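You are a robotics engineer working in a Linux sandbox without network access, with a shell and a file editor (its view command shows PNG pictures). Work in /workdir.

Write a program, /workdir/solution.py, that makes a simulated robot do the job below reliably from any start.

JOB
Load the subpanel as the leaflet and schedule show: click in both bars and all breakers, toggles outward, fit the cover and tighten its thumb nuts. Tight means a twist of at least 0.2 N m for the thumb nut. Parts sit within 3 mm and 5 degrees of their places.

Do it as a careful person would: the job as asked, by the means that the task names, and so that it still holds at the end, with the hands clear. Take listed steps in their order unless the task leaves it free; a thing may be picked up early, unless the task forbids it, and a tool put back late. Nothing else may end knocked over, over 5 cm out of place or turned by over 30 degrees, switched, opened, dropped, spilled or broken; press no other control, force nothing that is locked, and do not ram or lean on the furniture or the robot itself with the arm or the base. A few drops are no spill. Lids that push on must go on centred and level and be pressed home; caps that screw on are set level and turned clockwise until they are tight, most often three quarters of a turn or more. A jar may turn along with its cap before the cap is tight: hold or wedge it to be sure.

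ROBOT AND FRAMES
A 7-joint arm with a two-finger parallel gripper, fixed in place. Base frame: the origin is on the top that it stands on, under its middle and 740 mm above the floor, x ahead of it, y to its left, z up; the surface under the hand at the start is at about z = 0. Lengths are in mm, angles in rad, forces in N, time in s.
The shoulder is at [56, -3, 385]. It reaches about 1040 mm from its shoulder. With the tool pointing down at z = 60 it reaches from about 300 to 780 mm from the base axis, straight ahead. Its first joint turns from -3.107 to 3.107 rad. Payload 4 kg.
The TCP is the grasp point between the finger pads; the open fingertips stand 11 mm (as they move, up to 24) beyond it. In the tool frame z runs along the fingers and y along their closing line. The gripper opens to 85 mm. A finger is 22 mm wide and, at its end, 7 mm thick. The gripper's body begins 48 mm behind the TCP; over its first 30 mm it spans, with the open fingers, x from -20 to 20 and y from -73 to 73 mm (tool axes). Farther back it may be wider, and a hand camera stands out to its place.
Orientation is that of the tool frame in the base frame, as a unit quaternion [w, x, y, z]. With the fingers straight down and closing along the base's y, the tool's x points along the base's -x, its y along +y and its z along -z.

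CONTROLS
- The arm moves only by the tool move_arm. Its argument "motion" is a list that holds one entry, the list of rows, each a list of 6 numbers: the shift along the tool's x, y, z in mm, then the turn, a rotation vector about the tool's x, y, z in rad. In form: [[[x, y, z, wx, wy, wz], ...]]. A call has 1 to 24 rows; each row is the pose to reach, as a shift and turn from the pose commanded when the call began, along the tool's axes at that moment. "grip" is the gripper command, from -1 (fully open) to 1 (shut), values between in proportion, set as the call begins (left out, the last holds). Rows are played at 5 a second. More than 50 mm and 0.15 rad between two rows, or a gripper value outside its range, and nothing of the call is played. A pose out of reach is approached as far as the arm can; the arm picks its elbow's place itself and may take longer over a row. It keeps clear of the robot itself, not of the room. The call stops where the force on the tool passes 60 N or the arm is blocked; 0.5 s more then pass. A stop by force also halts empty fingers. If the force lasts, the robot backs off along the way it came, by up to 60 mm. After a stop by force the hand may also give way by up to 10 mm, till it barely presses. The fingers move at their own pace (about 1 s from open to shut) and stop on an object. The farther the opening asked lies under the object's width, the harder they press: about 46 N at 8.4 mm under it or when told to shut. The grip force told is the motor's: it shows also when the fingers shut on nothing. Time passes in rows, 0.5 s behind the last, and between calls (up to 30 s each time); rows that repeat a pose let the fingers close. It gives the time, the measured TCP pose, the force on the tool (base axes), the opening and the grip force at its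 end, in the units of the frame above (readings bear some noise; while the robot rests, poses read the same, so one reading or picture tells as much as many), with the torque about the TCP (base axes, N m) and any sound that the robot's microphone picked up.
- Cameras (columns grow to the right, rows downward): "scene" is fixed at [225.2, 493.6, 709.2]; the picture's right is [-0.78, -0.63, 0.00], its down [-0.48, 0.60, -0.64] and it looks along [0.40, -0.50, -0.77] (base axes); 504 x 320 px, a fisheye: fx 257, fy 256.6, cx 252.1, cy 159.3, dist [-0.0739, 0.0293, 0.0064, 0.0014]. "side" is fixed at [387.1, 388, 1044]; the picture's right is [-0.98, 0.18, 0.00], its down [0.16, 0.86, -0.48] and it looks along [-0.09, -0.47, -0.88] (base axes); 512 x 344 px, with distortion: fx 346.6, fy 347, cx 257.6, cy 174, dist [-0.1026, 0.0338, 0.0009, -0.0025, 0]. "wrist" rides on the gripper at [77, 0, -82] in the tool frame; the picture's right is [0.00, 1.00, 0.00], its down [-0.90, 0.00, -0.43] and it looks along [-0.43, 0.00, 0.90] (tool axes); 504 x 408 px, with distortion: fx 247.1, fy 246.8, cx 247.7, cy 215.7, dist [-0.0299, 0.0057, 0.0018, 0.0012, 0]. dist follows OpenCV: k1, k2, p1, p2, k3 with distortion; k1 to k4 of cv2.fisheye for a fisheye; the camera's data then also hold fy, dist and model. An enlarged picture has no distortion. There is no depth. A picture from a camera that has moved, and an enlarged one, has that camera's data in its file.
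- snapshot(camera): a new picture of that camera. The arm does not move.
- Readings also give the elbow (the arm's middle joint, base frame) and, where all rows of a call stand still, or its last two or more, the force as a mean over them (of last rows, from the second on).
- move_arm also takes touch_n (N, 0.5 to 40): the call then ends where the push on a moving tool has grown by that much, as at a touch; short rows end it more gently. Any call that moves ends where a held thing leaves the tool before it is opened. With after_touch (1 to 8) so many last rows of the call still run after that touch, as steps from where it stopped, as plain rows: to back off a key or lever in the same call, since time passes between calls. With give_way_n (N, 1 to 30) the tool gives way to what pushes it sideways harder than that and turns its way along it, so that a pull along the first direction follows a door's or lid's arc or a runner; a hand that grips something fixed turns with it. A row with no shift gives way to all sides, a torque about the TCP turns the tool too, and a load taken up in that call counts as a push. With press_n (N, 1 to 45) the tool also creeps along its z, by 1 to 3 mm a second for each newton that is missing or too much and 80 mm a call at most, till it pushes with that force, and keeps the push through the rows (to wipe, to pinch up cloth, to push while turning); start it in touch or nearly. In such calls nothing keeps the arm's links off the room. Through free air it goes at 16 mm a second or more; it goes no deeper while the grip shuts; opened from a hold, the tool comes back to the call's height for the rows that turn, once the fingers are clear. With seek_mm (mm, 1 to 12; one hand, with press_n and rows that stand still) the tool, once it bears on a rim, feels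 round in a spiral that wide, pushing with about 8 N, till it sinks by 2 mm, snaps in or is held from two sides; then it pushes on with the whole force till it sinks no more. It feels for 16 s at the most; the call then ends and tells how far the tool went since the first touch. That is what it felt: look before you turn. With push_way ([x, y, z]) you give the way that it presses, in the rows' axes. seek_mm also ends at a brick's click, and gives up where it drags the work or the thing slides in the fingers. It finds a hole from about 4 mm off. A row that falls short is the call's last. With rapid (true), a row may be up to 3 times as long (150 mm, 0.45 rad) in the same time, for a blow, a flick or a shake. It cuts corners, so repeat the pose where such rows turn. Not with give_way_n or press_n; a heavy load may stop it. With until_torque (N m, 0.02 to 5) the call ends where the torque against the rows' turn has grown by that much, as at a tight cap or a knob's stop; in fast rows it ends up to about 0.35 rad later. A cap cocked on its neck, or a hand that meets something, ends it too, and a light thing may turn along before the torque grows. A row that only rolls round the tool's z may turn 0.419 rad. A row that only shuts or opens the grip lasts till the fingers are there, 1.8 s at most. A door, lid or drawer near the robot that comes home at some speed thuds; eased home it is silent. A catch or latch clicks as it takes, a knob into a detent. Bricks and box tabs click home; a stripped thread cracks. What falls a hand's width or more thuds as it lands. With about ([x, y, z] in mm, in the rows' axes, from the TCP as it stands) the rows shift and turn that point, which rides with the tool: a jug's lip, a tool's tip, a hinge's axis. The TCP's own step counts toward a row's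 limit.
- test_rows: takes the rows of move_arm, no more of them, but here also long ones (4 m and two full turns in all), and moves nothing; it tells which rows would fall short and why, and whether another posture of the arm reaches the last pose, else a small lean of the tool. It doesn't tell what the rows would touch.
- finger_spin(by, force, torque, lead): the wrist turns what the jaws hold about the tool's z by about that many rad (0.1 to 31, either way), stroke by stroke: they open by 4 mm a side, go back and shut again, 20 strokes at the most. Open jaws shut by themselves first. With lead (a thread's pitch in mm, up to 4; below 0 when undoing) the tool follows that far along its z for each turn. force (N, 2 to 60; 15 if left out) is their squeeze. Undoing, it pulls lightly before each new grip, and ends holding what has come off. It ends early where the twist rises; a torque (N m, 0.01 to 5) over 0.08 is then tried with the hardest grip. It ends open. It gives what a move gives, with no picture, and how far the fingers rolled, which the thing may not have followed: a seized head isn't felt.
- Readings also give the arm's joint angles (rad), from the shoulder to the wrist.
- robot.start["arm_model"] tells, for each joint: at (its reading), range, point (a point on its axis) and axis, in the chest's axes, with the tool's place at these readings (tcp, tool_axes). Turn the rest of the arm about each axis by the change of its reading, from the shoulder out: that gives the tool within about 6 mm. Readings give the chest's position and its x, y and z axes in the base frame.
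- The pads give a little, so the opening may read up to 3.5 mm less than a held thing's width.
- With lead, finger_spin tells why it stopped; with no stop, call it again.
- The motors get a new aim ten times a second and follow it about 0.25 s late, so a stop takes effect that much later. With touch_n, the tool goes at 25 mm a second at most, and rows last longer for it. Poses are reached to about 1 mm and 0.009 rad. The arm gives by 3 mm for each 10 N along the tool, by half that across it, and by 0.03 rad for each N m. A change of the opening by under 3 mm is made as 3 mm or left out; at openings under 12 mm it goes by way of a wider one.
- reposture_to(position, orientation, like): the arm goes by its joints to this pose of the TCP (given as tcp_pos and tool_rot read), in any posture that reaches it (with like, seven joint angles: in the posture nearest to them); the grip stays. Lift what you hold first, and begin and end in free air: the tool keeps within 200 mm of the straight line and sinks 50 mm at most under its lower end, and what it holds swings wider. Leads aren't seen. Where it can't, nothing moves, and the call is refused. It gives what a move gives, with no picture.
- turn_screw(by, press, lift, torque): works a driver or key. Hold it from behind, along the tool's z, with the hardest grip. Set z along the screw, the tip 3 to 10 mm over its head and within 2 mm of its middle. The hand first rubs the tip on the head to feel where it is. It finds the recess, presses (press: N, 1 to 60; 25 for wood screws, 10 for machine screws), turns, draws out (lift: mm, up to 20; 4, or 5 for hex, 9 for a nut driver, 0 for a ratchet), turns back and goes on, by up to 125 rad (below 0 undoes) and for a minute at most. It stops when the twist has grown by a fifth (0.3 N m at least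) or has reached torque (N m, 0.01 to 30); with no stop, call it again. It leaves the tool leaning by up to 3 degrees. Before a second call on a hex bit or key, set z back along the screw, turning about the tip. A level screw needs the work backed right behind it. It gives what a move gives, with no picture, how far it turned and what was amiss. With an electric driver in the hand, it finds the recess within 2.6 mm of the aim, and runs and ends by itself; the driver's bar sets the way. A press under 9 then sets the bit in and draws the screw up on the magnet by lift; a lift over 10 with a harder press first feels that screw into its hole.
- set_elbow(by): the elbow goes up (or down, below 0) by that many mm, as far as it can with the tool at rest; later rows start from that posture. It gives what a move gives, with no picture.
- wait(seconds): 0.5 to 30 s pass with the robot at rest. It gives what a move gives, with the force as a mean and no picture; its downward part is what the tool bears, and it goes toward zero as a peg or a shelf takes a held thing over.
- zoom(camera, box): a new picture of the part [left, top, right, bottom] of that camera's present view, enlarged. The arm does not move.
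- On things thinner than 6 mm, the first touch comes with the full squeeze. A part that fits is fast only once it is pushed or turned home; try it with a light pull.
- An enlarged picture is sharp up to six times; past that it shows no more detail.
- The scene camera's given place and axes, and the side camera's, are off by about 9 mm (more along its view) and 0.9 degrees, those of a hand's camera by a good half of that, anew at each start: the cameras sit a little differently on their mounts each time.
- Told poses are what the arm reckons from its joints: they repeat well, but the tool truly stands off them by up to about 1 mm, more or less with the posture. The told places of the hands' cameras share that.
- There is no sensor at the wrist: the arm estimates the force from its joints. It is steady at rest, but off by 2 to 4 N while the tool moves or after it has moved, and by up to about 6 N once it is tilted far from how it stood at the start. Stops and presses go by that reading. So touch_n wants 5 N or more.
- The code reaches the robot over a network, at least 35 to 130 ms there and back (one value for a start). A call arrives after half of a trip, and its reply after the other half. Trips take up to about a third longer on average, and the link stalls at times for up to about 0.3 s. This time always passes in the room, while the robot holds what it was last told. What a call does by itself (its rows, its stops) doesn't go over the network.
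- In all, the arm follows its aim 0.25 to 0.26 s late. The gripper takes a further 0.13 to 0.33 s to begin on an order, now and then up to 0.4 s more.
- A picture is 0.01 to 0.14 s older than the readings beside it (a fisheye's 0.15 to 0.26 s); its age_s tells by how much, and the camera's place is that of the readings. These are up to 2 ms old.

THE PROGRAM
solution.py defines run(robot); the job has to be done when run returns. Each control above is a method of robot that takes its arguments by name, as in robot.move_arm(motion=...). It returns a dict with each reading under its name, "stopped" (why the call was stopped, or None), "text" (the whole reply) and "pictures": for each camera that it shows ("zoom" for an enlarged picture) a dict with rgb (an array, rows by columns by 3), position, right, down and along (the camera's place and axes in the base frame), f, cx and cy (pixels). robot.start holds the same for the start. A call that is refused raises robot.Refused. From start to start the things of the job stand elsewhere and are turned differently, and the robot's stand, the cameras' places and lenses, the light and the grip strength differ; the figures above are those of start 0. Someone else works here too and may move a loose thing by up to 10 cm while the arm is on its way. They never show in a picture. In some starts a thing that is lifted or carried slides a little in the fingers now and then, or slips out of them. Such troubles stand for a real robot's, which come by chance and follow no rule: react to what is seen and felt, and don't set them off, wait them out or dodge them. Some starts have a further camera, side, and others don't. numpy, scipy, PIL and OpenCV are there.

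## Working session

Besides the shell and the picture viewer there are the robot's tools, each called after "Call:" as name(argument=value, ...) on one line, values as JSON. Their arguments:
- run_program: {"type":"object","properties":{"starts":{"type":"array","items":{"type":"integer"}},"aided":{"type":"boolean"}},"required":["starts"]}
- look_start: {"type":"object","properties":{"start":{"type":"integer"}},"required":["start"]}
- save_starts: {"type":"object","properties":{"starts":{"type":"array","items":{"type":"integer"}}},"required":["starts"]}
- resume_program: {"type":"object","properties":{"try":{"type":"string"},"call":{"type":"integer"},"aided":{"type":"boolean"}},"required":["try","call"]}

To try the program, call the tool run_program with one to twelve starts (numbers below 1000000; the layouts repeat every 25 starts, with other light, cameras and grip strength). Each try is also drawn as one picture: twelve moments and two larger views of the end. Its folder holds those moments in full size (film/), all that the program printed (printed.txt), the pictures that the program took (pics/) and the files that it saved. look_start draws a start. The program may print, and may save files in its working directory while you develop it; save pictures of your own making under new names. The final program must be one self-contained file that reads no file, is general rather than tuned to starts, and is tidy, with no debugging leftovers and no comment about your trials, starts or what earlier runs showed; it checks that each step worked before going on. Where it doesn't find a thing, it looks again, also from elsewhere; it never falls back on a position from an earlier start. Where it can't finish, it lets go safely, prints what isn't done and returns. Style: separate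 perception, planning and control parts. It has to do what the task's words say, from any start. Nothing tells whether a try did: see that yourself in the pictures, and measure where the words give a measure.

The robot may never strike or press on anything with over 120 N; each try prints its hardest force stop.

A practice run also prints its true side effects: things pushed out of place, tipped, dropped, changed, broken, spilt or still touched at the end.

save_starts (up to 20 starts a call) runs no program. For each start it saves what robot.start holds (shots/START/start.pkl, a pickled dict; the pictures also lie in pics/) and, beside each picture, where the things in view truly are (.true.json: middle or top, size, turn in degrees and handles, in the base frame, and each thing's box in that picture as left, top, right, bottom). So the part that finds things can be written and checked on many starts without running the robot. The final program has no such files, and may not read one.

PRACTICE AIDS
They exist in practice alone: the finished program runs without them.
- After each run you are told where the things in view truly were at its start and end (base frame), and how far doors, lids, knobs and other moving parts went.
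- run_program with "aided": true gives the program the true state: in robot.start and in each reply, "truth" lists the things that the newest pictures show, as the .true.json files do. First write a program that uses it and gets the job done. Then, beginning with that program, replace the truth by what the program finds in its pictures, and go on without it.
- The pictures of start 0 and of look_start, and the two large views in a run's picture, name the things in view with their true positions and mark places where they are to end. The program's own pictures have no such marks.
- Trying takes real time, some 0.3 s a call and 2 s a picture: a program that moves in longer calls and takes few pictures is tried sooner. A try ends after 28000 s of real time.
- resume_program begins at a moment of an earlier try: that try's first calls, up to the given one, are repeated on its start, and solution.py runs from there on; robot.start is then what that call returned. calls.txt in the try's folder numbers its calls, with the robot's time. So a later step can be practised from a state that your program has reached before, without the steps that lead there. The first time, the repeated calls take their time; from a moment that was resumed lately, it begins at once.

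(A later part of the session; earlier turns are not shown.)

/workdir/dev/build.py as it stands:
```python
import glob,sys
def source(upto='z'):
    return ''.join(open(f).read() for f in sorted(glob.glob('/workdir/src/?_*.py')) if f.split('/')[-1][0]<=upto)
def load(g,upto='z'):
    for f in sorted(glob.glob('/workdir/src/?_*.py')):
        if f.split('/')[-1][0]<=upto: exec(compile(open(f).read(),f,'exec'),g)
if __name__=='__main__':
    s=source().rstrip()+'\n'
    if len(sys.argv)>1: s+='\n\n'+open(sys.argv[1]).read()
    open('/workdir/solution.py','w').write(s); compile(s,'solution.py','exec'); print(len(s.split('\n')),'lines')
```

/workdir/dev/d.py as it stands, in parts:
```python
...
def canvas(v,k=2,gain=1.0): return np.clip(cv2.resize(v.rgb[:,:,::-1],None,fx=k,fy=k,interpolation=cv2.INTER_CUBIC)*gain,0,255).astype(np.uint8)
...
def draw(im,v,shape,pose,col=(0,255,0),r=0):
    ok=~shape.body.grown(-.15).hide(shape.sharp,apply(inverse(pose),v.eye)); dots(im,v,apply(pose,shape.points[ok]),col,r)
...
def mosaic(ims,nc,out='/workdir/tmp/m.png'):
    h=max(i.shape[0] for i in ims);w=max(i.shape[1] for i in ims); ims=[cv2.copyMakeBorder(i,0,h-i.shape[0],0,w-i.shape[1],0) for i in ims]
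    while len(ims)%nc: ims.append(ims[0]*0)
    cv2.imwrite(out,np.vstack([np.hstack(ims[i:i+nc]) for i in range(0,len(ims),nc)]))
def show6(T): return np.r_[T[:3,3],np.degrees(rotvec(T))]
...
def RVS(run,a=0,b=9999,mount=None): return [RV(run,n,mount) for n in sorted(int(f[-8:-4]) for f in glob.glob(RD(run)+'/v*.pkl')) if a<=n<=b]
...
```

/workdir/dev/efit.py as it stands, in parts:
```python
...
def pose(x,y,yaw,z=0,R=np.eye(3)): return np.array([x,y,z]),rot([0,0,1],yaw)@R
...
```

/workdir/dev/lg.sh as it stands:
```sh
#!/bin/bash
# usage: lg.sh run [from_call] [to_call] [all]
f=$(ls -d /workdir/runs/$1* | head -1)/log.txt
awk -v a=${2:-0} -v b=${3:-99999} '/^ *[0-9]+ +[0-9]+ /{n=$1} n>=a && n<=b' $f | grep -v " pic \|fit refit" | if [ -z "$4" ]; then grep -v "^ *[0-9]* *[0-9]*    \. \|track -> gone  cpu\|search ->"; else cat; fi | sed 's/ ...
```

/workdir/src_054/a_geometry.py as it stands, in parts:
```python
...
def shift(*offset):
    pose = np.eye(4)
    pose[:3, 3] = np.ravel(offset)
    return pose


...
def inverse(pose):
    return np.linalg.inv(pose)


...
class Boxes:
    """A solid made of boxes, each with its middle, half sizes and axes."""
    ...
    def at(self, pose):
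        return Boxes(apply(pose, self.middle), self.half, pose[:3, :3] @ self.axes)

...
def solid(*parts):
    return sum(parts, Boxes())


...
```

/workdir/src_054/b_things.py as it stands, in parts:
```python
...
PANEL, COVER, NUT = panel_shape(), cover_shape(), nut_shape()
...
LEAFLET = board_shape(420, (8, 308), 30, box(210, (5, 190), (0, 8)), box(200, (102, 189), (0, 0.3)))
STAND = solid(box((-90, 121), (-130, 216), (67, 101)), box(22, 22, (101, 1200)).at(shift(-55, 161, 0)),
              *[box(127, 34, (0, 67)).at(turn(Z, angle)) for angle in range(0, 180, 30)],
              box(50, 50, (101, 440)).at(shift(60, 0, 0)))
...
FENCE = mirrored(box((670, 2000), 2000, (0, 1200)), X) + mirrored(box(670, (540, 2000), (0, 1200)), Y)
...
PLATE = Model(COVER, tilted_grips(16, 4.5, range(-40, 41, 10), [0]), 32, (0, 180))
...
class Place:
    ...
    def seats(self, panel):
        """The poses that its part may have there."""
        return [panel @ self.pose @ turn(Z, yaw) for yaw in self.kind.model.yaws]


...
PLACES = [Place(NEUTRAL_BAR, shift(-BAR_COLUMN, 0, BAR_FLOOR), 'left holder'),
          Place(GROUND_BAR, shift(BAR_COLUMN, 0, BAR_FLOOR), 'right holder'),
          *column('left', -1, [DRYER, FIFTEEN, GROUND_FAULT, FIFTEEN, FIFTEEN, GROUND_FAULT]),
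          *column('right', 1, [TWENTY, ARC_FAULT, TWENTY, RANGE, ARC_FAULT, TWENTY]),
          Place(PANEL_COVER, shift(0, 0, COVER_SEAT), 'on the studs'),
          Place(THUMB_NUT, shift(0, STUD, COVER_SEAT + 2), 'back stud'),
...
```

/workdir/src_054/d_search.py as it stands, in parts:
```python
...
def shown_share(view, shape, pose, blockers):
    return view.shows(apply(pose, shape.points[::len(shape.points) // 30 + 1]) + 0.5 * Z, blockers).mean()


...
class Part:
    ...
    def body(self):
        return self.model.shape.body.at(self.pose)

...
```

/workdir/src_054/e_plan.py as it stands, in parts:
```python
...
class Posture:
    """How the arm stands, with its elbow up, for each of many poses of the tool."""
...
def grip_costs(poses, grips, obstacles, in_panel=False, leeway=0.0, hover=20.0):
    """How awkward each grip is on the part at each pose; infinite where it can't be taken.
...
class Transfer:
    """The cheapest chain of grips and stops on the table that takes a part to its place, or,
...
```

View /workdir/tmp/m.png

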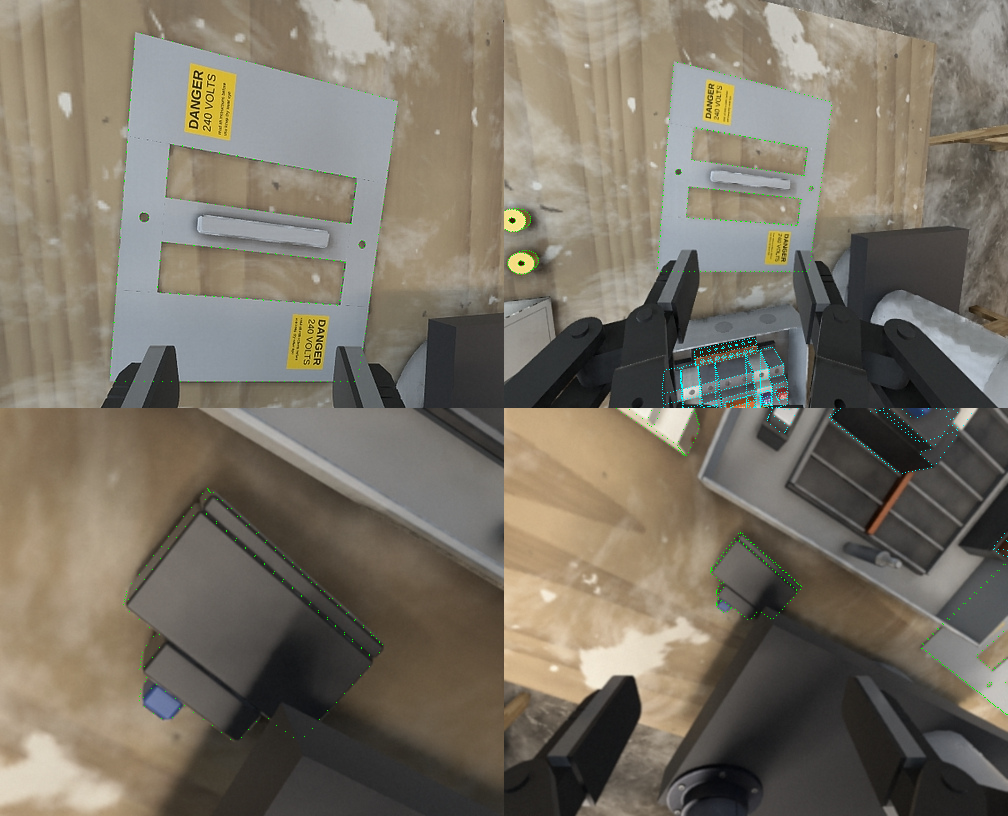

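```bash
cd /workdir && ls dev | tr '\n' ' '; echo; W=210 dev/lg.sh 054_start435 469 510 all | cut -c1-210 | sed 's/ q \[[^]]*\]//' | head -60
```

```text
__pycache__ anom.py ba.py build.py cfg.py d.py drops.py ed.py efit.py g_br.py g_br2.py g_c.py g_c2.py g_pan2.py g_panel.py geo.py harness.py kin0.py layouts.py lg.sh lib.py low.sh mos.py nuts.sh nutstat.py nutstat2.py pcal.py presses.py probe_tail.py seatstat.py seatstat2.py slips.py t1.py t2.py t_any.py t_any2.py t_any3.py t_b.py t_b2.py t_b3.py t_b4.py t_big.py t_board.py t_cal.py t_cal2.py t_col.py t_cov.py t_drop.py t_fail.py t_fail2.py t_hand.py t_id.py t_inst.py t_j.py t_lg.py t_lg2.py t_mem.py t_miss.py t_nut.py t_nut2.py t_plan.py t_ring.py t_route.py t_scene.py t_skew.py t_skew2.py t_small.py t_sp.py t_sp2.py t_sv.py t_true.py t_truth.py t_vote.py t_where.py t_x.py tail.py tri.py v_hold.py v_miss.py v_ov.py x1.py x_drop.py x_drop2.py x_drop3.py x_flip.py x_nut.py x_tight.py 
 469 951 in_hand s=0.57 seen=0.43 w=267 [ 0.3 0.5 0.2 -0.1 -0. -0. ] 
 469 951 carry -> place=True tilt=8 cpu=1.4
 469 951 install 
 469 951 fit install s=0.65 seen=0.14 [-0. 0.2 0.4 -0. 0. -0. ]
 470 953 . 1 p [232.1 191.8 160.6] F [ 0.9 2.6 -0.1] Tz -0.15 op 42.1 el 758
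 471 956 . 14 touch_n=10 p [232.5 191.8 93.1] F [-1.6 0.1 0.6] Tz -0.09 op 42.1 el 712
 472 957 . 1 p [235.4 191.7 91.2] F [-1.3 2.1 0.7] Tz -0.05 op 42.1 el 710
 473 959 . 6 touch_n=8.0 p [235.3 191.9 85.4] F [ 1.3 -0.4 3. ] Tz -0.09 op 42.1 el 705 stopped in row 5: touch
 474 960 . 5 press_n=32 push_way= p [235.4 192. 83.3] F [-2.3 1.1 31.8] Tz -0.08 op 42.1 el 703
 475 962 . 5 press_n=45 push_way= p [235.4 191.9 83.1] F [-0.5 0.2 43.7] Tz -0.22 op 42.1 el 703
 476 963 . 1 p [235.8 191.3 83.1] F [-1.7 0.5 1.1] Tz -0.12 op 42.1 el 703
 477 964 . 1 p [236. 191.3 90.3] F [-1.6 1.1 -3.2] Tz -0.15 op 42.1 el 709
 478 964 in_hand s=0.44 seen=0.24 w=90 [-0.1 -0.6 0.3 -0. -0. 0.1] 
 479 966 . 1 p [235.5 191.6 90.9] F [-0.3 1.7 -1.5] Tz -0.18 op 42.1 el 710
 480 966 . 1 p [234.2 192. 90.8] F [ 0.1 1.4 -0.1] Tz -0.17 op 42.1 el 709
 481 967 . 1 p [234.4 191.8 91.4] F [-0.4 0.9 -0.7] Tz -0.2 op 42.1 el 710
 482 968 . 1 p [234.4 191.9 91. ] F [-0.5 1.5 -0.3] Tz -0.2 op 42.1 el 710
 483 970 . 6 touch_n=8.0 p [234.6 191.8 84.5] F [-0.9 1.8 2.6] Tz 0.05 op 42.1 el 704 stopped in row 6: touch
 484 971 . 5 press_n=32 push_way= p [234.7 191.9 82.9] F [ 1.9 -0.4 29.3] Tz -0.02 op 42.1 el 703
 485 973 . 5 press_n=45 push_way= p [234.7 191.9 82.6] F [ 1.2 -2.3 44.7] Tz -0.15 op 42.1 el 703
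 486 974 . 2 p [234.9 191.7 83. ] F [-1.5 0.7 -2.1] Tz -0.05 op 42.1 el 703
 487 975 . 1 p [235.1 191.4 91.1] F [-0.6 0.2 -4.9] Tz -0.12 op 42.1 el 710
 488 975 in_hand s=0.48 seen=0.20 w=140 [-0.1 6.5 3. 29.5 -0.1 0.1] SLID
 489 976 . 1 p [235.4 191.5 91.2] F [-0.8 0.7 -2.5] Tz -0.12 op 42.1 el 710
 490 977 . 1 p [235.9 191.5 91.2] F [-3.1 0.4 -0.9] Tz -0.1 op 42.1 el 709
 491 979 . 6 touch_n=8.0 p [235.5 191.7 83.6] F [-1.4 0. 2.2] Tz -0.04 op 42.1 el 703 stopped in row 6: touch
 492 981 . 5 press_n=32 push_way= p [235.4 191.7 81.8] F [-3.6 -2.6 31.3] Tz -0.09 op 42.1 el 702
 493 982 . 5 press_n=45 push_way= p [235.4 191.7 81.4] F [-5. -5.7 45.1] Tz 0.11 op 42.1 el 701
 494 984 . 2 p [235.9 191.1 83.5] F [-6.5 1.5 1.3] Tz -0.2 op 42.1 el 703
 495 984 . 1 p [236. 191. 89.7] F [-3.7 1.9 -2.3] Tz -0.13 op 42.1 el 709
 496 984 in_hand s=0.52 seen=0.20 w=153 [ -0.2 -16.9 -5.1 -46. -0.1 0. ] SLID
 497 986 . 1 p [236. 191. 89.9] F [-2.5 1.3 -2.4] Tz -0.08 op 42.1 el 709
 498 987 . 1 p [235.8 191. 91.6] F [-1.2 1.2 -0.5] Tz -0.07 op 42.1 el 710
 499 988 . 1 p [236. 191.1 91.3] F [-2.2 1.1 -1.5] Tz -0.06 op 42.1 el 710
 500 988 . 1 p [234.4 190.9 91. ] F [-1.1 0.5 -0.9] Tz -0.06 op 42.1 el 710
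 501 990 . 6 touch_n=8.0 p [235.7 191.1 83.2] F [1.9 0. 2.9] Tz -0.1 op 42.1 el 703 stopped in row 6: touch
 502 992 . 5 press_n=32 push_way= p [235.6 191.4 81.3] F [ 0.9 -2.8 21.1] Tz -0.12 op 42.1 el 702
 503 994 . 5 press_n=45 push_way= p [235.5 191.4 81.1] F [-1.8 -3.9 51.5] Tz -0.24 op 42.1 el 702
 504 994 . 2 p [236.4 191. 84.4] F [-0.7 3.3 -1.7] Tz -0.09 op 42.1 el 704 heard: pop
 505 995 . 1 p [236.2 191.2 90.8] F [-1.1 2.6 -2.7] Tz -0.05 op 42.1 el 709 heard: snap
 506 995 in_hand s=0.43 seen=0.21 w=89 [-0.1 0.6 1.9 -0. -0. 0.1] 
 507 997 . 1 p [236.2 191.6 90.5] F [-1.5 0.2 -1.3] Tz -0.05 op 42.1 el 709
 508 998 . 1 p [236.2 192.2 91.3] F [-3.7 2.6 -2.8] Tz -0.03 op 42.1 el 710
 509 1000 . 6 touch_n=8.0 p [235.8 192. 84. ] F [-0.3 -1.8 2.8] Tz -0.02 op 42.1 el 704 stopped in row 6: touch
 509 1000 let_go snaps=8 pops=1
 510 1000 . 1 p [236.1 191.2 85.5] F [-2.3 0.6 -0.6] Tz 0.0 op 42.1 el 705
```

```bash
cd /workdir && cat src/f_control.py && sed -n 1,259p src/c_vision.py | grep -n "^def \|^class \|^    def " 
```

```text
# ======================================================================================
# Control: the arm, its fingers and its camera
# ======================================================================================

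def spaced(tools, steps):
    """Rows along a path of poses, `steps` mm apart; a turn counts by how far it swings the wrist."""
    tools = np.asarray(tools)
    moves = np.linalg.norm(np.diff(tools[:, :3, 3], axis=0), axis=1)
    turns = np.linalg.norm(rotvec(inverse(tools[:-1]) @ tools[1:]), axis=1)
    progress = np.r_[0, np.cumsum(np.maximum(moves, 330 * turns) / steps + 1e-6)]
    marks = np.interp(np.linspace(0, progress[-1], int(progress[-1]) + 2)[1:], progress, np.arange(len(tools)))
    return [blend(tools[int(mark)], tools[int(np.ceil(mark))], mark % 1) for mark in marks]


class Arm:
    """Moves the tool and keeps the latest readings. `aim` is the pose last commanded."""
    STIFFNESS = np.array([6.0, 6.0, 2.9])       # N for each mm that the arm gives, along the tool's axes

    def __init__(self, robot):
        self.robot, self.mount = robot, SAME
        self.held = None                    # the grip on the part in hand
        self.snaps, self.pops = 0, 0        # how often a part was heard to go home, and to come loose
        self.read(robot.start)
        self.aim, self.camera_offsets = self.tool, []
        self.asked = self.opening           # the opening last commanded
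        self.idle = self.force              # the force as it read before the latest touch
        self.lens = self.view(robot.start['pictures']['wrist'])

    def call(self, control, **arguments):
        try:
            return getattr(self.robot, control)(**arguments)
        except self.robot.Refused as refusal:
            raise Setback(f'{control} was refused: {refusal}') from refusal

    def read(self, reply):
        self.tool = shift(reply['tcp_pos'])
        self.tool[:3, :3] = Rotation.from_quat(np.roll(reply['tool_rot'], -1)).as_matrix()
        self.force, self.torque = np.array(reply['ft_force']), np.array(reply['torque'])
        self.opening, self.joints, self.elbow = reply['opening'], np.array(reply['joint angles']), reply['elbow']
        heard = reply['text'].partition('heard')[2]
        self.snaps += heard.count('snap') + heard.count('click')
        self.pops += heard.count('pop')

    @property
    def free(self):
        """Whether nothing keeps the tool from its aim: it neither pushes nor is shut on something fixed."""
        return abs(self.force).max() < 8 and (self.held or self.asked > 0)

    def view(self, picture):
        """A picture as a view, with the camera's told place brought in line with the tool's."""
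        told = frame(picture['position'], np.array(picture['right']), picture['along'])
        self.camera_offsets.append(told[:3, 3] - (self.tool @ CAMERA_ON_TOOL)[:3, 3])
        return View(picture, shift(-np.median(self.camera_offsets, axis=0)) @ told, self.opening, self.mount)

    def look(self, points=None, margin=12.0):
        """A picture of the hand camera: the whole view, or enlarged round some points."""
        if points is None:
            return self.view(self.call('snapshot', camera='wrist')['pictures']['wrist'])
        self.lens.told = self.tool @ CAMERA_ON_TOOL
        self.lens.remount(self.mount)
        size, pixels = self.lens.size, self.lens.project(points)
        low, high = np.clip(pixels.min(0), 0, size), np.clip(pixels.max(0), 0, size)
        needed = high - low + 2 * margin / self.lens.grain(points.mean(0))
        half = size / 2 * np.clip((needed / size).max(), 0.17, 0.95)
        middle = np.clip((low + high) / 2, half, size - half)
        reply = self.call('zoom', camera='wrist', box=np.r_[middle - half, middle + half].tolist())
        return self.view(reply['pictures']['zoom'])

    def play(self, tools, **options):
        """Takes the tool through these poses, one row each. Tells why it stopped early, if it did."""
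        while len(tools):
            tools = np.array([*spaced([self.aim, tools[0]], 48), *tools[1:]])
            steps = inverse(self.aim) @ tools[:24]
            rows = np.hstack([steps[:, :3, 3], rotvec(steps)])
            rows = rows[np.cumsum(np.linalg.norm(rows[:, 3:], axis=1) > 2.65) <= 1]
            reply = self.call('move_arm', motion=[rows.tolist()], **options)
            self.read(reply)
            self.aim, tools = tools[len(rows) - 1], tools[len(rows):]
            stop = reply['stopped'] or ('out of reach' if 'out of reach' in reply['text'] else None)
            if stop:
                self.aim = self.tool
            elif self.free and 'grip' not in options:
                distance, angle = difference(self.aim, self.tool)
                self.aim = blend(self.aim, self.tool, 1 if distance > 2.5 or angle > 1.5 else 0.25)
            if self.held and reply['stopped'] and not options:
                self.read(self.call('wait', seconds=0.5))
            if self.held and self.opening < self.held.width - 6:
                self.held = None
                raise Setback('it slipped out of the fingers')
            if stop:
                return stop
        return None

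    def follow(self, route):
        """Goes along a planned route, more slowly where there is little room, and keeps the elbow up."""
        rows, last = [], self.aim
        for tools, gaps in route:
            rows += spaced([last, *tools[1:]], np.clip(1.2 * np.minimum(gaps[1:], gaps[:-1]), 12, 45))
            last = rows[-1]
            rows += [last] * int(gaps[-1] < 40)
        for piece in np.array_split(rows, len(rows) // 24 + 1):
            stop = self.play(piece)
            if stop:
                raise Setback(f'the arm was held up on its way: {stop}')
            if Posture(self.tool).elbow[0, 2] - self.elbow[2] > 10:
                self.read(self.call('set_elbow', by=300))

    def slide(self, goal, step=15.0, **options):
        """Goes straight to a pose."""
        return self.play(spaced([self.aim, goal], step), **options)

    def settle(self, goal, tolerance=0.45):
        """Goes straight to a pose nearby, and works off what the arm falls short."""
        self.slide(goal)
        force = self.force
        for _ in range(3):
            distance, angle = difference(goal, self.tool)
            if max(distance, 1.3 * angle) < tolerance or distance > 4 or np.linalg.norm(self.force - force) > 2.5:
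                break
            self.slide(self.aim @ inverse(self.tool) @ goal)

    def touch(self, goal, force=8.0, step=3.0):
        """Goes gently toward a pose; tells whether something stopped the tool well short of it."""
        self.idle = self.force
        return bool(self.slide(goal, step, touch_n=force)) and difference(goal, self.tool)[0] > 2

    def press(self, force, **options):
        """Pushes straight down with this force."""
        self.play([self.aim] * 5, press_n=force, push_way=(-self.aim[2, :3]).tolist(), **options)
        self.aim = self.tool

    def ease(self):
        """Takes back what the arm has given under a push, so that it rests without strain."""
        before = np.inf
        while 6 < (strain := np.linalg.norm(self.force - self.idle)) < 0.8 * before:
            before = strain
            self.slide(self.aim @ shift((self.force - self.idle) @ self.tool[:3, :3] / self.STIFFNESS))
        self.aim = self.tool

    def set_fingers(self, opening):
        self.held = None
        if max(abs(opening - self.opening), abs(opening - self.asked)) > 2:
            self.play([self.aim], grip=float(1 - 2 * opening / FULL_OPENING))
            self.asked = opening

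    def back_off(self, distance=APPROACH):
        self.slide(self.aim @ shift(-distance * Z))
5:class View:
8:    def __init__(self, picture, told, opening, mount):
19:    def remount(self, mount):
24:    def project(self, points):
35:    def grain(self, point):
39:    def frames(self, points, border=4):
43:    def shows(self, points, blockers):
55:    def sample(self, image, pixels):
60:    def sketch(self, shape):
71:    def colours(self, points):
76:class Edges:
86:    def joined(parts):
89:    def match(self, moved, spread):
96:    def slopes(self, pivot):
101:def find_edges(shape, pose, view, reach, blockers):
138:def settle(edges, slopes, spread, start=None, known=0.0, worth=20):
151:def scan(edges, slopes, reach):
163:def freedom(shifts, turns):
178:class Fit:
185:def fit(shape, pose, views, ways, reach, blockers=Boxes()):
205:def fit_in_hand(shape, grip, was_up, view, blockers):
225:def sight_panel(guess, view, reach):
237:def calibrate(sightings):
240:    def motion(values, usual_shift, usual_turn):
243:    def poses(unknowns):
246:    def errors(unknowns):
```

```bash
cd /workdir && cat > tmp/a4.py <<'E'
import sys; sys.path.insert(0,'/workdir/dev')
from d import *
v=RVS('054_start435',904,907)[0]; sc=v.scene
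part=[p for p in sc.loose if p.model is PLATE][0]
T=Transfer(sc,part,PLACES[14])
print('stops',len(T.poses)-2)
print('now ',grip_costs(part.pose,PLATE.grips,T.obstacles)[0])
print('goal',T.costs[:2])
def why(tools):
    P=Posture(tools)
    return np.column_stack([P.span,P.lean,P.flex,P.tuck,P.roll,P.roll-P.wring,P.room])
g=np.array([g.pose for g in PLATE.grips])
print(why(part.pose@g))
for goal in T.goals: print(why(shift(32*Z)@goal@g))
print(why(T.goals[0]@g@shift(-35*Z))[:,-1])
E
python tmp/a4.py; cat dev/t_cov.py | head -40; cat dev/t_any3.py | head -40
```

```text
stops 18
now  [ inf  inf  inf  inf  inf  inf  inf  inf  inf  inf  inf 0.5   inf 0.72  inf 1.08  inf 1.53]
goal [[inf inf inf inf inf inf inf inf inf inf inf inf inf inf inf inf inf inf]
 [inf inf inf inf inf inf inf inf inf inf inf inf inf inf inf inf inf inf]]
[[219.12   1.32   1.03  -0.57  -1.32   0.97 -23.01]
 [219.12   1.32   1.03  -0.57   1.82   4.12 -65.81]
 [211.27   1.18   0.95  -0.65  -1.68   0.83 -28.26]
 [211.27   1.18   0.95  -0.65   1.46   3.97 -58.48]
 [223.2    1.04   0.73  -0.6   -2.02   0.66 -27.12]
 [223.2    1.04   0.73  -0.6    1.12   3.8  -49.96]
 [251.9    0.93   0.43  -0.39  -2.28   0.55 -18.8 ]
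 [251.9    0.93   0.43  -0.39   0.86   3.69 -44.39]
 [291.89   0.89   0.12  -0.12  -2.45  -1.48  -6.03]
 [291.89   0.89   0.12  -0.12   0.7    1.66  -6.03]
 [337.81   0.89   0.19   0.17  -2.55  -2.81  -0.39]
 [337.81   0.89   0.19   0.17   0.59   0.33   8.5 ]
 [386.79   0.94   0.47   0.42  -2.62  -3.    -9.91]
 [386.79   0.94   0.47   0.42   0.52   0.14  22.23]
 [436.48   1.02   0.73   0.63  -2.67  -3.    -9.89]
 [436.48   1.02   0.73   0.63   0.47   0.14  34.27]
 [485.33   1.12   0.98   0.79  -2.69  -3.   -10.14]
 [485.33   1.12   0.98   0.79   0.45   0.14  44.25]]
[[154.82   1.03   1.08  -0.63   1.56  -0.81 -32.06]
 [154.82   1.03   1.08  -0.63  -1.59  -3.95 -57.34]
 [172.15   0.77   0.79  -0.56   2.    -0.49 -26.28]
 [172.15   0.77   0.79  -0.56  -1.14  -3.63 -41.43]
 [205.93   0.6    0.43  -0.33   2.31  -0.19 -15.8 ]
 [205.93   0.6    0.43  -0.33  -0.84  -3.33 -26.73]
 [248.88   0.54   0.12  -0.05   2.49   1.91  -2.34]
 [248.88   0.54   0.12  -0.05  -0.65  -1.23  -2.34]
 [296.19   0.55   0.23   0.22   2.61   2.61   9.63]
 [296.19   0.55   0.23   0.22  -0.53  -0.53  11.42]
 [345.6    0.61   0.49   0.47   2.68   2.84  -1.98]
 [345.6    0.61   0.49   0.47  -0.46  -0.3   21.87]
 [394.53   0.69   0.74   0.66   2.73   2.92  -5.92]
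 [394.53   0.69   0.74   0.66  -0.42  -0.22  26.14]
 [441.8    0.8    0.97   0.81   2.75   2.96  -7.94]
 [441.8    0.8    0.97   0.81  -0.39  -0.18  31.44]
 [486.63   0.92   1.19   0.91   2.77   2.98  -9.08]
 [486.63   0.92   1.19   0.91  -0.37  -0.16  35.66]]
[[486.63   0.92   1.19   0.91  -0.37  -0.16  35.66]
 [486.63   0.92   1.19   0.91   2.77   2.98  -9.08]
 [441.8    0.8    0.97   0.81  -0.39  -0.18  31.44]
 [441.8    0.8    0.97   0.81   2.75   2.96  -7.94]
 [394.53   0.69   0.74   0.66  -0.42  -0.22  26.14]
 [394.53   0.69   0.74   0.66   2.73   2.92  -5.92]
 [345.6    0.61   0.49   0.47  -0.46  -0.3   21.87]
 [345.6    0.61   0.49   0.47   2.68   2.84  -1.98]
 [296.19   0.55   0.23   0.22  -0.53  -0.53  11.42]
 [296.19   0.55   0.23   0.22   2.61   2.61   9.63]
 [248.88   0.54   0.12  -0.05  -0.65  -1.23  -2.34]
 [248.88   0.54   0.12  -0.05   2.49   1.91  -2.34]
 [205.93   0.6    0.43  -0.33  -0.84  -3.33 -26.73]
 [205.93   0.6    0.43  -0.33   2.31  -0.19 -15.8 ]
 [172.15   0.77   0.79  -0.56  -1.14  -3.63 -41.43]
 [172.15   0.77   0.79  -0.56   2.    -0.49 -26.28]
 [154.82   1.03   1.08  -0.63  -1.59  -3.95 -57.34]
 [154.82   1.03   1.08  -0.63   1.56  -0.81 -32.06]]
[-33.17 -63.97 -29.01 -46.2  -17.58 -29.08  -2.34  -2.34   9.63  12.01  -1.91  21.79  -5.87  26.63  -7.86  32.57  -8.94  33.37]
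from t_plan import *
np.set_printoptions(linewidth=200)
for s in range(25):
    sc=truth_scene(s); P=sc.panel
    sc.loose=[]; sc.fitted=[Part(pl.kind.model,P@pl.pose) for pl in PLACES[:14]]
    out=[]
    for tilt in range(0,61,10):
        best=-99;bh=None
        for g in tilted_grips(16,4.5,[tilt,-tilt],[0]):
            T=P@PLACES[14].pose@g.pose
            r=[Posture(x).room[0] for x in (T,shift(32*Z)@T,T@shift(-35*Z))]
            if min(r)>best: best=min(r); bh=r,hand(22).gaps(T,sc.solids()+COVER.body[:5].at(P@PLACES[14].pose))[0]
        out.append(f"{tilt}:{bh[0][0]:.0f}/{bh[0][1]:.0f}/{bh[0][2]:.0f}")
    print(s,apply(inverse(P),SHOULDER).round(),' '.join(out))
from drops import *
import copy
from t_any import case,tips
P=dict(n=260,step=7,pstep=9,neg=-40,lam=1.0,pw=1.0,floor=-10,thr=0.45,dil=0,cap=50,cell=3.0,tol=0,pb=0,pw2=1.0,k=1)
for a in sys.argv[2:]: k,x=a.split('='); P[k]=float(x) if '.' in x else int(x)
src=open('/workdir/src/d_search.py').read(); a=src.index('class PlanMap'); exec(src[a:src.index('def plan_marks')].replace('0.45 ** 2',"P['thr'] ** 2"))
def thin(points,step):
    keep=[]
    for k in np.random.default_rng(0).permutation(len(points)):
        if not keep or np.linalg.norm(points[keep]-points[k],axis=1).min()>step: keep.append(k)
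    return np.array(keep)
@lru_cache(maxsize=None)
def any_marks(shape):
    out=[]; faces=np.vstack([shape.body.faces(share)[0] for share in (0.25,0.5,0.75)])
    faces=faces[np.linalg.norm(faces[:,None]-shape.points,axis=2).min(1)>4]
    for tip in tips(P['n']):
        rest=tip@shift(-shape.middle); up=rest[2,:3]; eye=shape.middle+5000*up
        t=shape.tangents@rest[:3,:3].T
        e=np.flatnonzero(shape.outline&(abs(t[:,2])<.75)&~shape.body.grown(-.15).hide(shape.sharp+.5*up,eye))
        E=apply(rest,shape.points[e]); k=thin(E*[1,1,0],P['step']); E,e=E[k],e[k]
        F=apply(rest,faces[~shape.body.hide(faces,eye)]); F=F[np.linalg.norm((F[:,None]-E)[...,:2],axis=2).min(1)>5]; F=F[thin(F*[1,1,0],P['pstep'])] if len(F) else F
        out.append((rest,np.vstack([E,F]),np.arctan2(t[e,0],-t[e,1])))
    return out
def sketch(view,shape):
    seen=view.frames(shape.points); seen[seen]=~shape.body.grown(-.15).hide(shape.sharp[seen],view.eye)
    half=(shape.tangents*shape.lengths[:,None]/2)[seen]
    lines=view.project(np.stack([shape.points[seen]-half,shape.points[seen]+half],1))
    im=np.full(view.rgb.shape,5,np.float32); cv2.polylines(im,np.rint(lines*8).astype(np.int32),False,(15,15,15),1,cv2.LINE_8,3)
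    v=copy.copy(view); v.tone=cv2.GaussianBlur(im,(0,0),.7); return v
def each(f,S): return np.array([[f(im) for im in ch] for ch in S])
def evidence(views,table,low,high,solids):
    heights=np.arange(0,129,8); W=12; known=Shape(solids[np.linalg.norm(solids.half,axis=1)<300],step=4)
    plan,plan2=(PlanMap(v,table,low,high,P['cell'],solids) for v in (views,[sketch(v,known) for v in views]))
    stack,due=(np.array([p.level(int(z))[:W] for z in heights]).transpose(1,0,2,3).astype(np.float32) for p in (plan,plan2))
    wide=each(lambda im:cv2.dilate(im,np.ones((3,3))),due) if P['dil']==1 else each(lambda im:cv2.GaussianBlur(im,(0,0),1),due) if P['dil']==2 else due
    wide=np.maximum(wide,0)
    edges=np.maximum(stack-P['lam']*wide,P['floor']) if P['k']==1 else np.maximum(stack,P['floor'])*(1-np.minimum(P['lam']*wide/100,1))
    if P['tol']==1: edges=each(lambda im:cv2.dilate(im,np.ones((2,2))),edges)
    if P['tol']==2: edges=each(lambda im:im-cv2.GaussianBlur(im,(0,0),4),edges)
    if P['tol']==3: edges=each(lambda im:cv2.GaussianBlur(im,(0,0),.6)-cv2.GaussianBlur(im,(0,0),4),edges)
```

```bash
cd /workdir && cat > tmp/a4.py <<'E'
import sys; sys.path.insert(0,'/workdir/dev')
from d import *
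v=RVS('054_start435',904,907)[0]; sc=v.scene
part=[p for p in sc.loose if p.model is PLATE][0]
goals=PLACES[14].seats(sc.panel)
for s,p in sc.boards.items(): print('board',s is LEAFLET, show6(inverse(sc.panel)@p), show6(p))
for name,o in [('none',Boxes()),('stand',STAND),('fence',FENCE.at(sc.panel)),*[('board%d'%(s is LEAFLET),s.body.at(p)) for s,p in sc.boards.items()],('panel',PANEL.body.at(sc.panel)),('fitted',solid(*(p.body for p in sc.fitted)))]:
    print(name,grip_costs(goals[:1],PLATE.grips,o,True,0,32)[0])
vs=RVS('054_start435',0,74)
ims=[]
for w in vs:
    s=max(shown_share(w,sh,p,Boxes()) for sh,p in sc.boards.items() if sh is LEAFLET)
    if s>0.3:
        im=canvas(w,1)
        for sh,p in sc.boards.items(): draw(im,w,sh,p,(0,0,255),1)
        ims.append(im)
print(len(ims)); mosaic(ims[::max(1,len(ims)//6)][:6],3)
E
python tmp/a4.py; cat dev/t_board.py | head -30; cat dev/layouts.py | head -30
```

```text
board True [  0.81 217.44   0.     0.     0.    -0.28] [527.64 150.35   0.     0.     0.   -89.96]
board False [-373.89  259.45    0.     -0.      0.     -6.7 ] [567.54 525.29   0.     0.    -0.   -96.38]
none [ inf  inf  inf  inf  inf  inf  inf  inf 0.49 0.09  inf 0.14  inf 0.54  inf 1.17  inf 2.  ]
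stand [ inf  inf  inf  inf  inf  inf  inf  inf 0.49 0.09  inf 0.14  inf 0.54  inf 1.17  inf 2.  ]
fence [ inf  inf  inf  inf  inf  inf  inf  inf 0.49 0.09  inf 0.14  inf 0.54  inf 1.17  inf 2.  ]
board1 [ inf  inf  inf  inf  inf  inf  inf  inf 0.49 0.09  inf 0.14  inf 0.54  inf 1.17  inf 2.  ]
board0 [ inf  inf  inf  inf  inf  inf  inf  inf 0.49 0.09  inf 0.14  inf 0.54  inf 1.17  inf 2.  ]
panel [ inf  inf  inf  inf  inf  inf  inf  inf 0.49 0.09  inf 0.14  inf 0.54  inf 1.17  inf 2.  ]
fitted [inf inf inf inf inf inf inf inf inf inf inf inf inf inf inf inf inf inf]
7
from d import *
M=pickle.load(open('tmp/cal.pkl','rb'))
def rays(v,uv):
    K=np.array([[v.focal[0],0,v.centre[0]],[0,v.focal[1],v.centre[1]],[0,0,1]])
    n=cv2.undistortPoints(np.array(uv,float).reshape(-1,1,2),K,np.array(v.distortion,float)).reshape(-1,2); return unit(np.c_[n,np.ones(len(n))]@v.pose[:3,:3].T)
def cloud(V):
    sift=cv2.SIFT_create(contrastThreshold=.02,enable_precise_upscale=True); F=[]
    for v in V:
        k,d=sift.detectAndCompute(cv2.cvtColor(v.rgb,cv2.COLOR_RGB2GRAY),None); F.append((rays(v,[q.pt for q in k]),d))
    P=[]
    for i,j in itertools.combinations(range(len(V)),2):
        m=np.array([(a.queryIdx,a.trainIdx) for a,b in cv2.BFMatcher().knnMatch(F[i][1],F[j][1],k=2) if a.distance<.8*b.distance])
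        a,b=F[i][0][m[:,0]],F[j][0][m[:,1]]; t=V[j].eye-V[i].eye; c=np.cross(a,b); cc=(c*c).sum(1)+1e-12
        s=(np.cross(t,b)*c).sum(1)/cc; ok=(abs(c@t)/np.sqrt(cc)<1.5)&(s>100)&(cc>.03); P.append((V[i].eye+a*s[:,None])[ok])
    return np.vstack(P)
def ortho(V,T,xs,ys):
    G=apply(T,np.stack(np.meshgrid(xs,ys,[0.]),-1)[:,:,0].reshape(-1,3)); acc=np.zeros((len(G),3));W=np.zeros(len(G))+1e-9
    for v in V:
        ok=v.frames(G); ok[ok]=~v.fingers.grown(2).hide(G[ok],v.eye); w=ok*abs(unit(G-v.eye)@T[:3,2])**8
        acc+=v.sample(v.rgb,v.project(G).reshape(len(ys),len(xs),2)).reshape(-1,3)*w[:,None];W+=w
    return (acc/W[:,None]).reshape(len(ys),len(xs),3)[::-1,:,::-1].astype(np.uint8).copy()
if __name__=='__main__':
  ims=[]
  for s in (0,13,8,15):
    m,T=M[s]; V=views(s,'r?',m); P=apply(inverse(T),cloud(V)); P=P[(P[:,2]>30)&(P[:,1]>150)&(P[:,2]<450)&(P[:,1]<500)]
    for sel in (abs(P[:,0])<200,(P[:,0]<-270)&(P[:,0]>-520)):
        Q=P[sel]; best=[]
        for _ in range(200):
            a=Q[np.random.choice(len(Q),3,False)]; n=unit(np.cross(a[1]-a[0],a[2]-a[0])); k=abs((Q-a[0])@n)<2
            if k.sum()>len(best): best=Q[k]
import json,glob,numpy as np,cv2
def things(s):
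    T={}
    for f in glob.glob(f'/workdir/shots/{s}/pics/*.true.json'):
        for t in json.load(open(f))['things']: T[(t['name'],tuple(t['centre']))]=t
    return list(T.values())
if __name__=='__main__':
    ims=[]
    for s in range(25):
        im=np.full((400,300,3),255,np.uint8); f=lambda x,y:(int((x+350)/4),int(200-y/4.4))
        f=lambda x,y:(int((x+350)/4.2),int(200-y/4.2))
        for t in things(s):
            c=np.array(t['centre']);sz=t['size'];a=np.radians(t['yaw'])
            if 'breaker' in t['name'] and t['tilt']>45: sz=[76,68]
            R=np.array([[np.cos(a),-np.sin(a)],[np.sin(a),np.cos(a)]])
            P=np.array([[1,1],[1,-1],[-1,-1],[-1,1]])*np.array(sz[:2])/2@R.T+c[:2]
            col=(0,0,0) if 'breaker' in t['name'] else (0,0,255) if 'bar' in t['name'] else (255,0,0) if 'cover' in t['name'] else (0,150,0)
            cv2.polylines(im,[np.array([f(*p) for p in P])],True,col,1 if t['tilt']>45 else 2)
        cv2.circle(im,f(60,0),15,(128,128,128),-1); cv2.putText(im,f'{s} n={len(things(s))}',(4,16),0,.6,(0,0,0),1); im[-1]=0;im[:,-1]=0
        ims.append(im)
    while len(ims)%7: ims.append(im*0+255)
    cv2.imwrite('/workdir/tmp/lay.png',np.vstack([np.hstack(ims[i:i+7]) for i in range(0,len(ims),7)]))
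```

View /workdir/tmp/m.png

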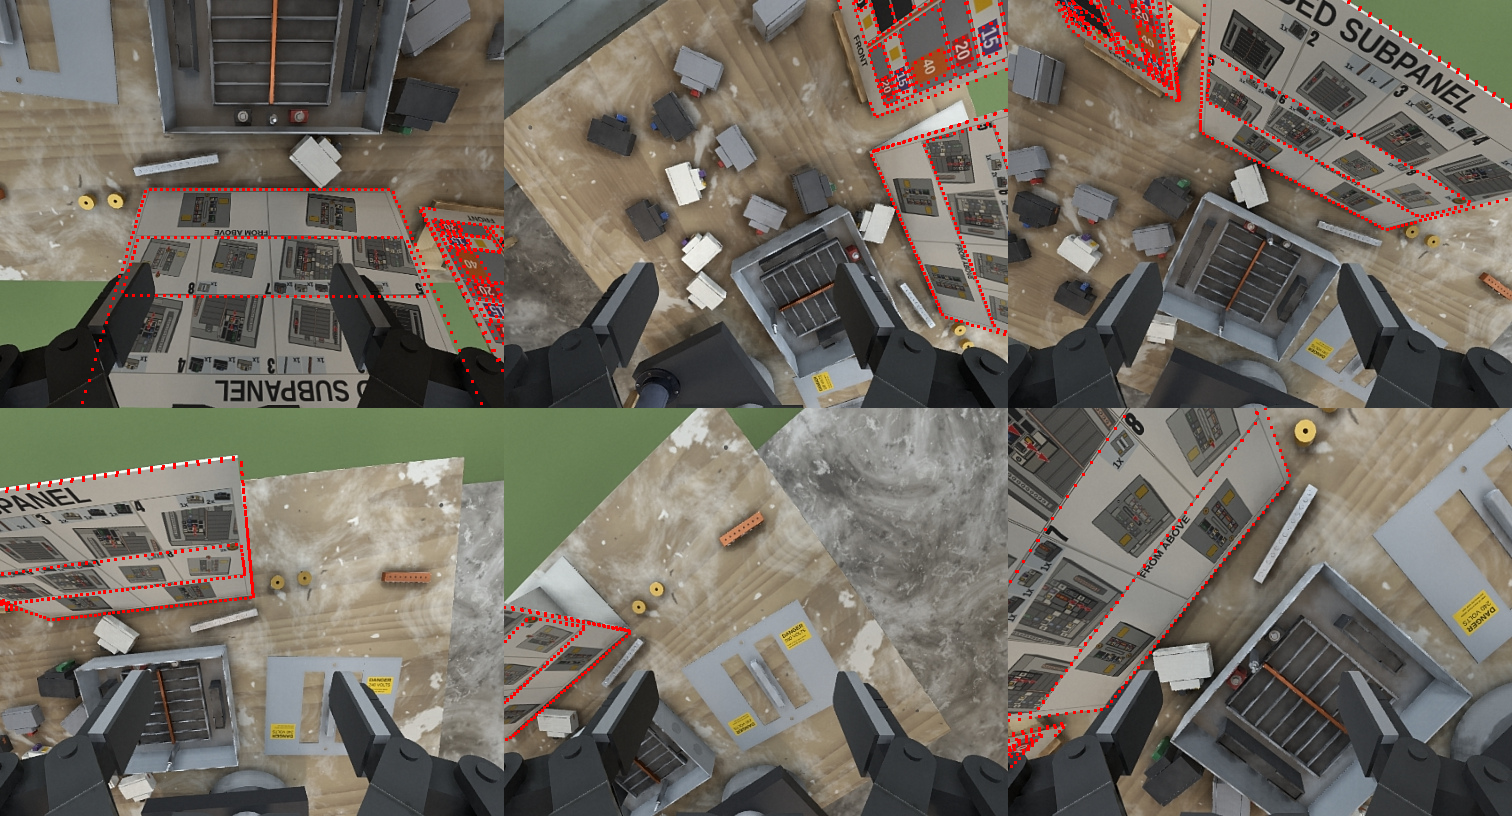

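```bash
cd /workdir && for b in $(ls runs | cut -c1-3 | sort -u); do n=$(ls -d runs/${b}_* | wc -l); [ $n -ge 5 ] && [ -f $(ls -d runs/${b}_* | head -1)/log.txt ] && echo "$b n=$n stopped=$(grep -l 'PRINT Stopped' runs/${b}_*/log.txt | wc -l) $(grep -h 'PRINT Stopped' runs/${b}_*/log.txt | sed 's/.*Stopped: //; s/\. Not.*//' | tr '\n' '|' | cut -c1-200)"; done; grep -h "SETBACK" runs/04[3-9]_*/log.txt runs/054_*/log.txt | sed 's/.*SETBACK //' | cut -c1-60 | sort | uniq -c | sort -rn | head -20; grep -c "no room" runs/0[345]*/log.txt | grep -v ":0"
```

```text
015 n=12 stopped=0 
030 n=6 stopped=6 dev stop|dev stop|dev stop|dev stop|dev stop|dev stop|
031 n=8 stopped=4 no range breaker is to be seen|move_arm was refused: row 1 steps farther than a row can; nothing moved|there is no room to turn the nut|move_arm was refused: row 1 steps farther than a row can; nothin
033 n=8 stopped=8 dev stop|no neutral bar is to be seen|dev stop|dev stop|dev stop|there is no clear route|dev stop|dev stop|
034 n=12 stopped=12 dev stop|dev stop|dev stop|dev stop|dev stop|dev stop|dev stop|dev stop|dev stop|dev stop|dev stop|dev stop|
035 n=12 stopped=0 
045 n=10 stopped=0 
046 n=10 stopped=2 no range breaker is to be seen|no dryer breaker is to be seen|
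049 n=10 stopped=1 the hand cannot get rid of a part|
051 n=6 stopped=6 flipped|flipped|flipped|flipped|flipped|flipped|
054 n=10 stopped=3 the ground bar would not go to its place|the cover would not go to its place|the 15 A breaker would not go to its place|
     62 it slipped out of the fingers
     38 there is no room for the fingers
     25 it is no longer where it was
     22 the hand cannot get there
     10 the fingers met something
      5 dev stop
      4 it does not go in
      2 something is in its way
      2 no range breaker is to be seen
      2 no dryer breaker is to be seen
      2 no 15 A breaker is to be seen
      1 the hand cannot get rid of a part
      1 the ground bar would not go to its place
      1 the fingers did not close on it as they should
      1 the cover would not go to its place
      1 the arm was held up on its way: stopped in row 7: the held t
      1 the 15 A breaker would not go to its place
      1 no thumb nut is to be seen
runs/031_start36/log.txt:2
runs/045_start349/log.txt:2
runs/048_start340/log.txt:4
runs/050_start423/log.txt:2
runs/051_start421/log.txt:7
runs/051_start423/log.txt:7
runs/051_start424/log.txt:7
runs/051_start425/log.txt:8
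runs/054_start434/log.txt:24
runs/054_start435/log.txt:24
runs/054_start437/log.txt:22
```

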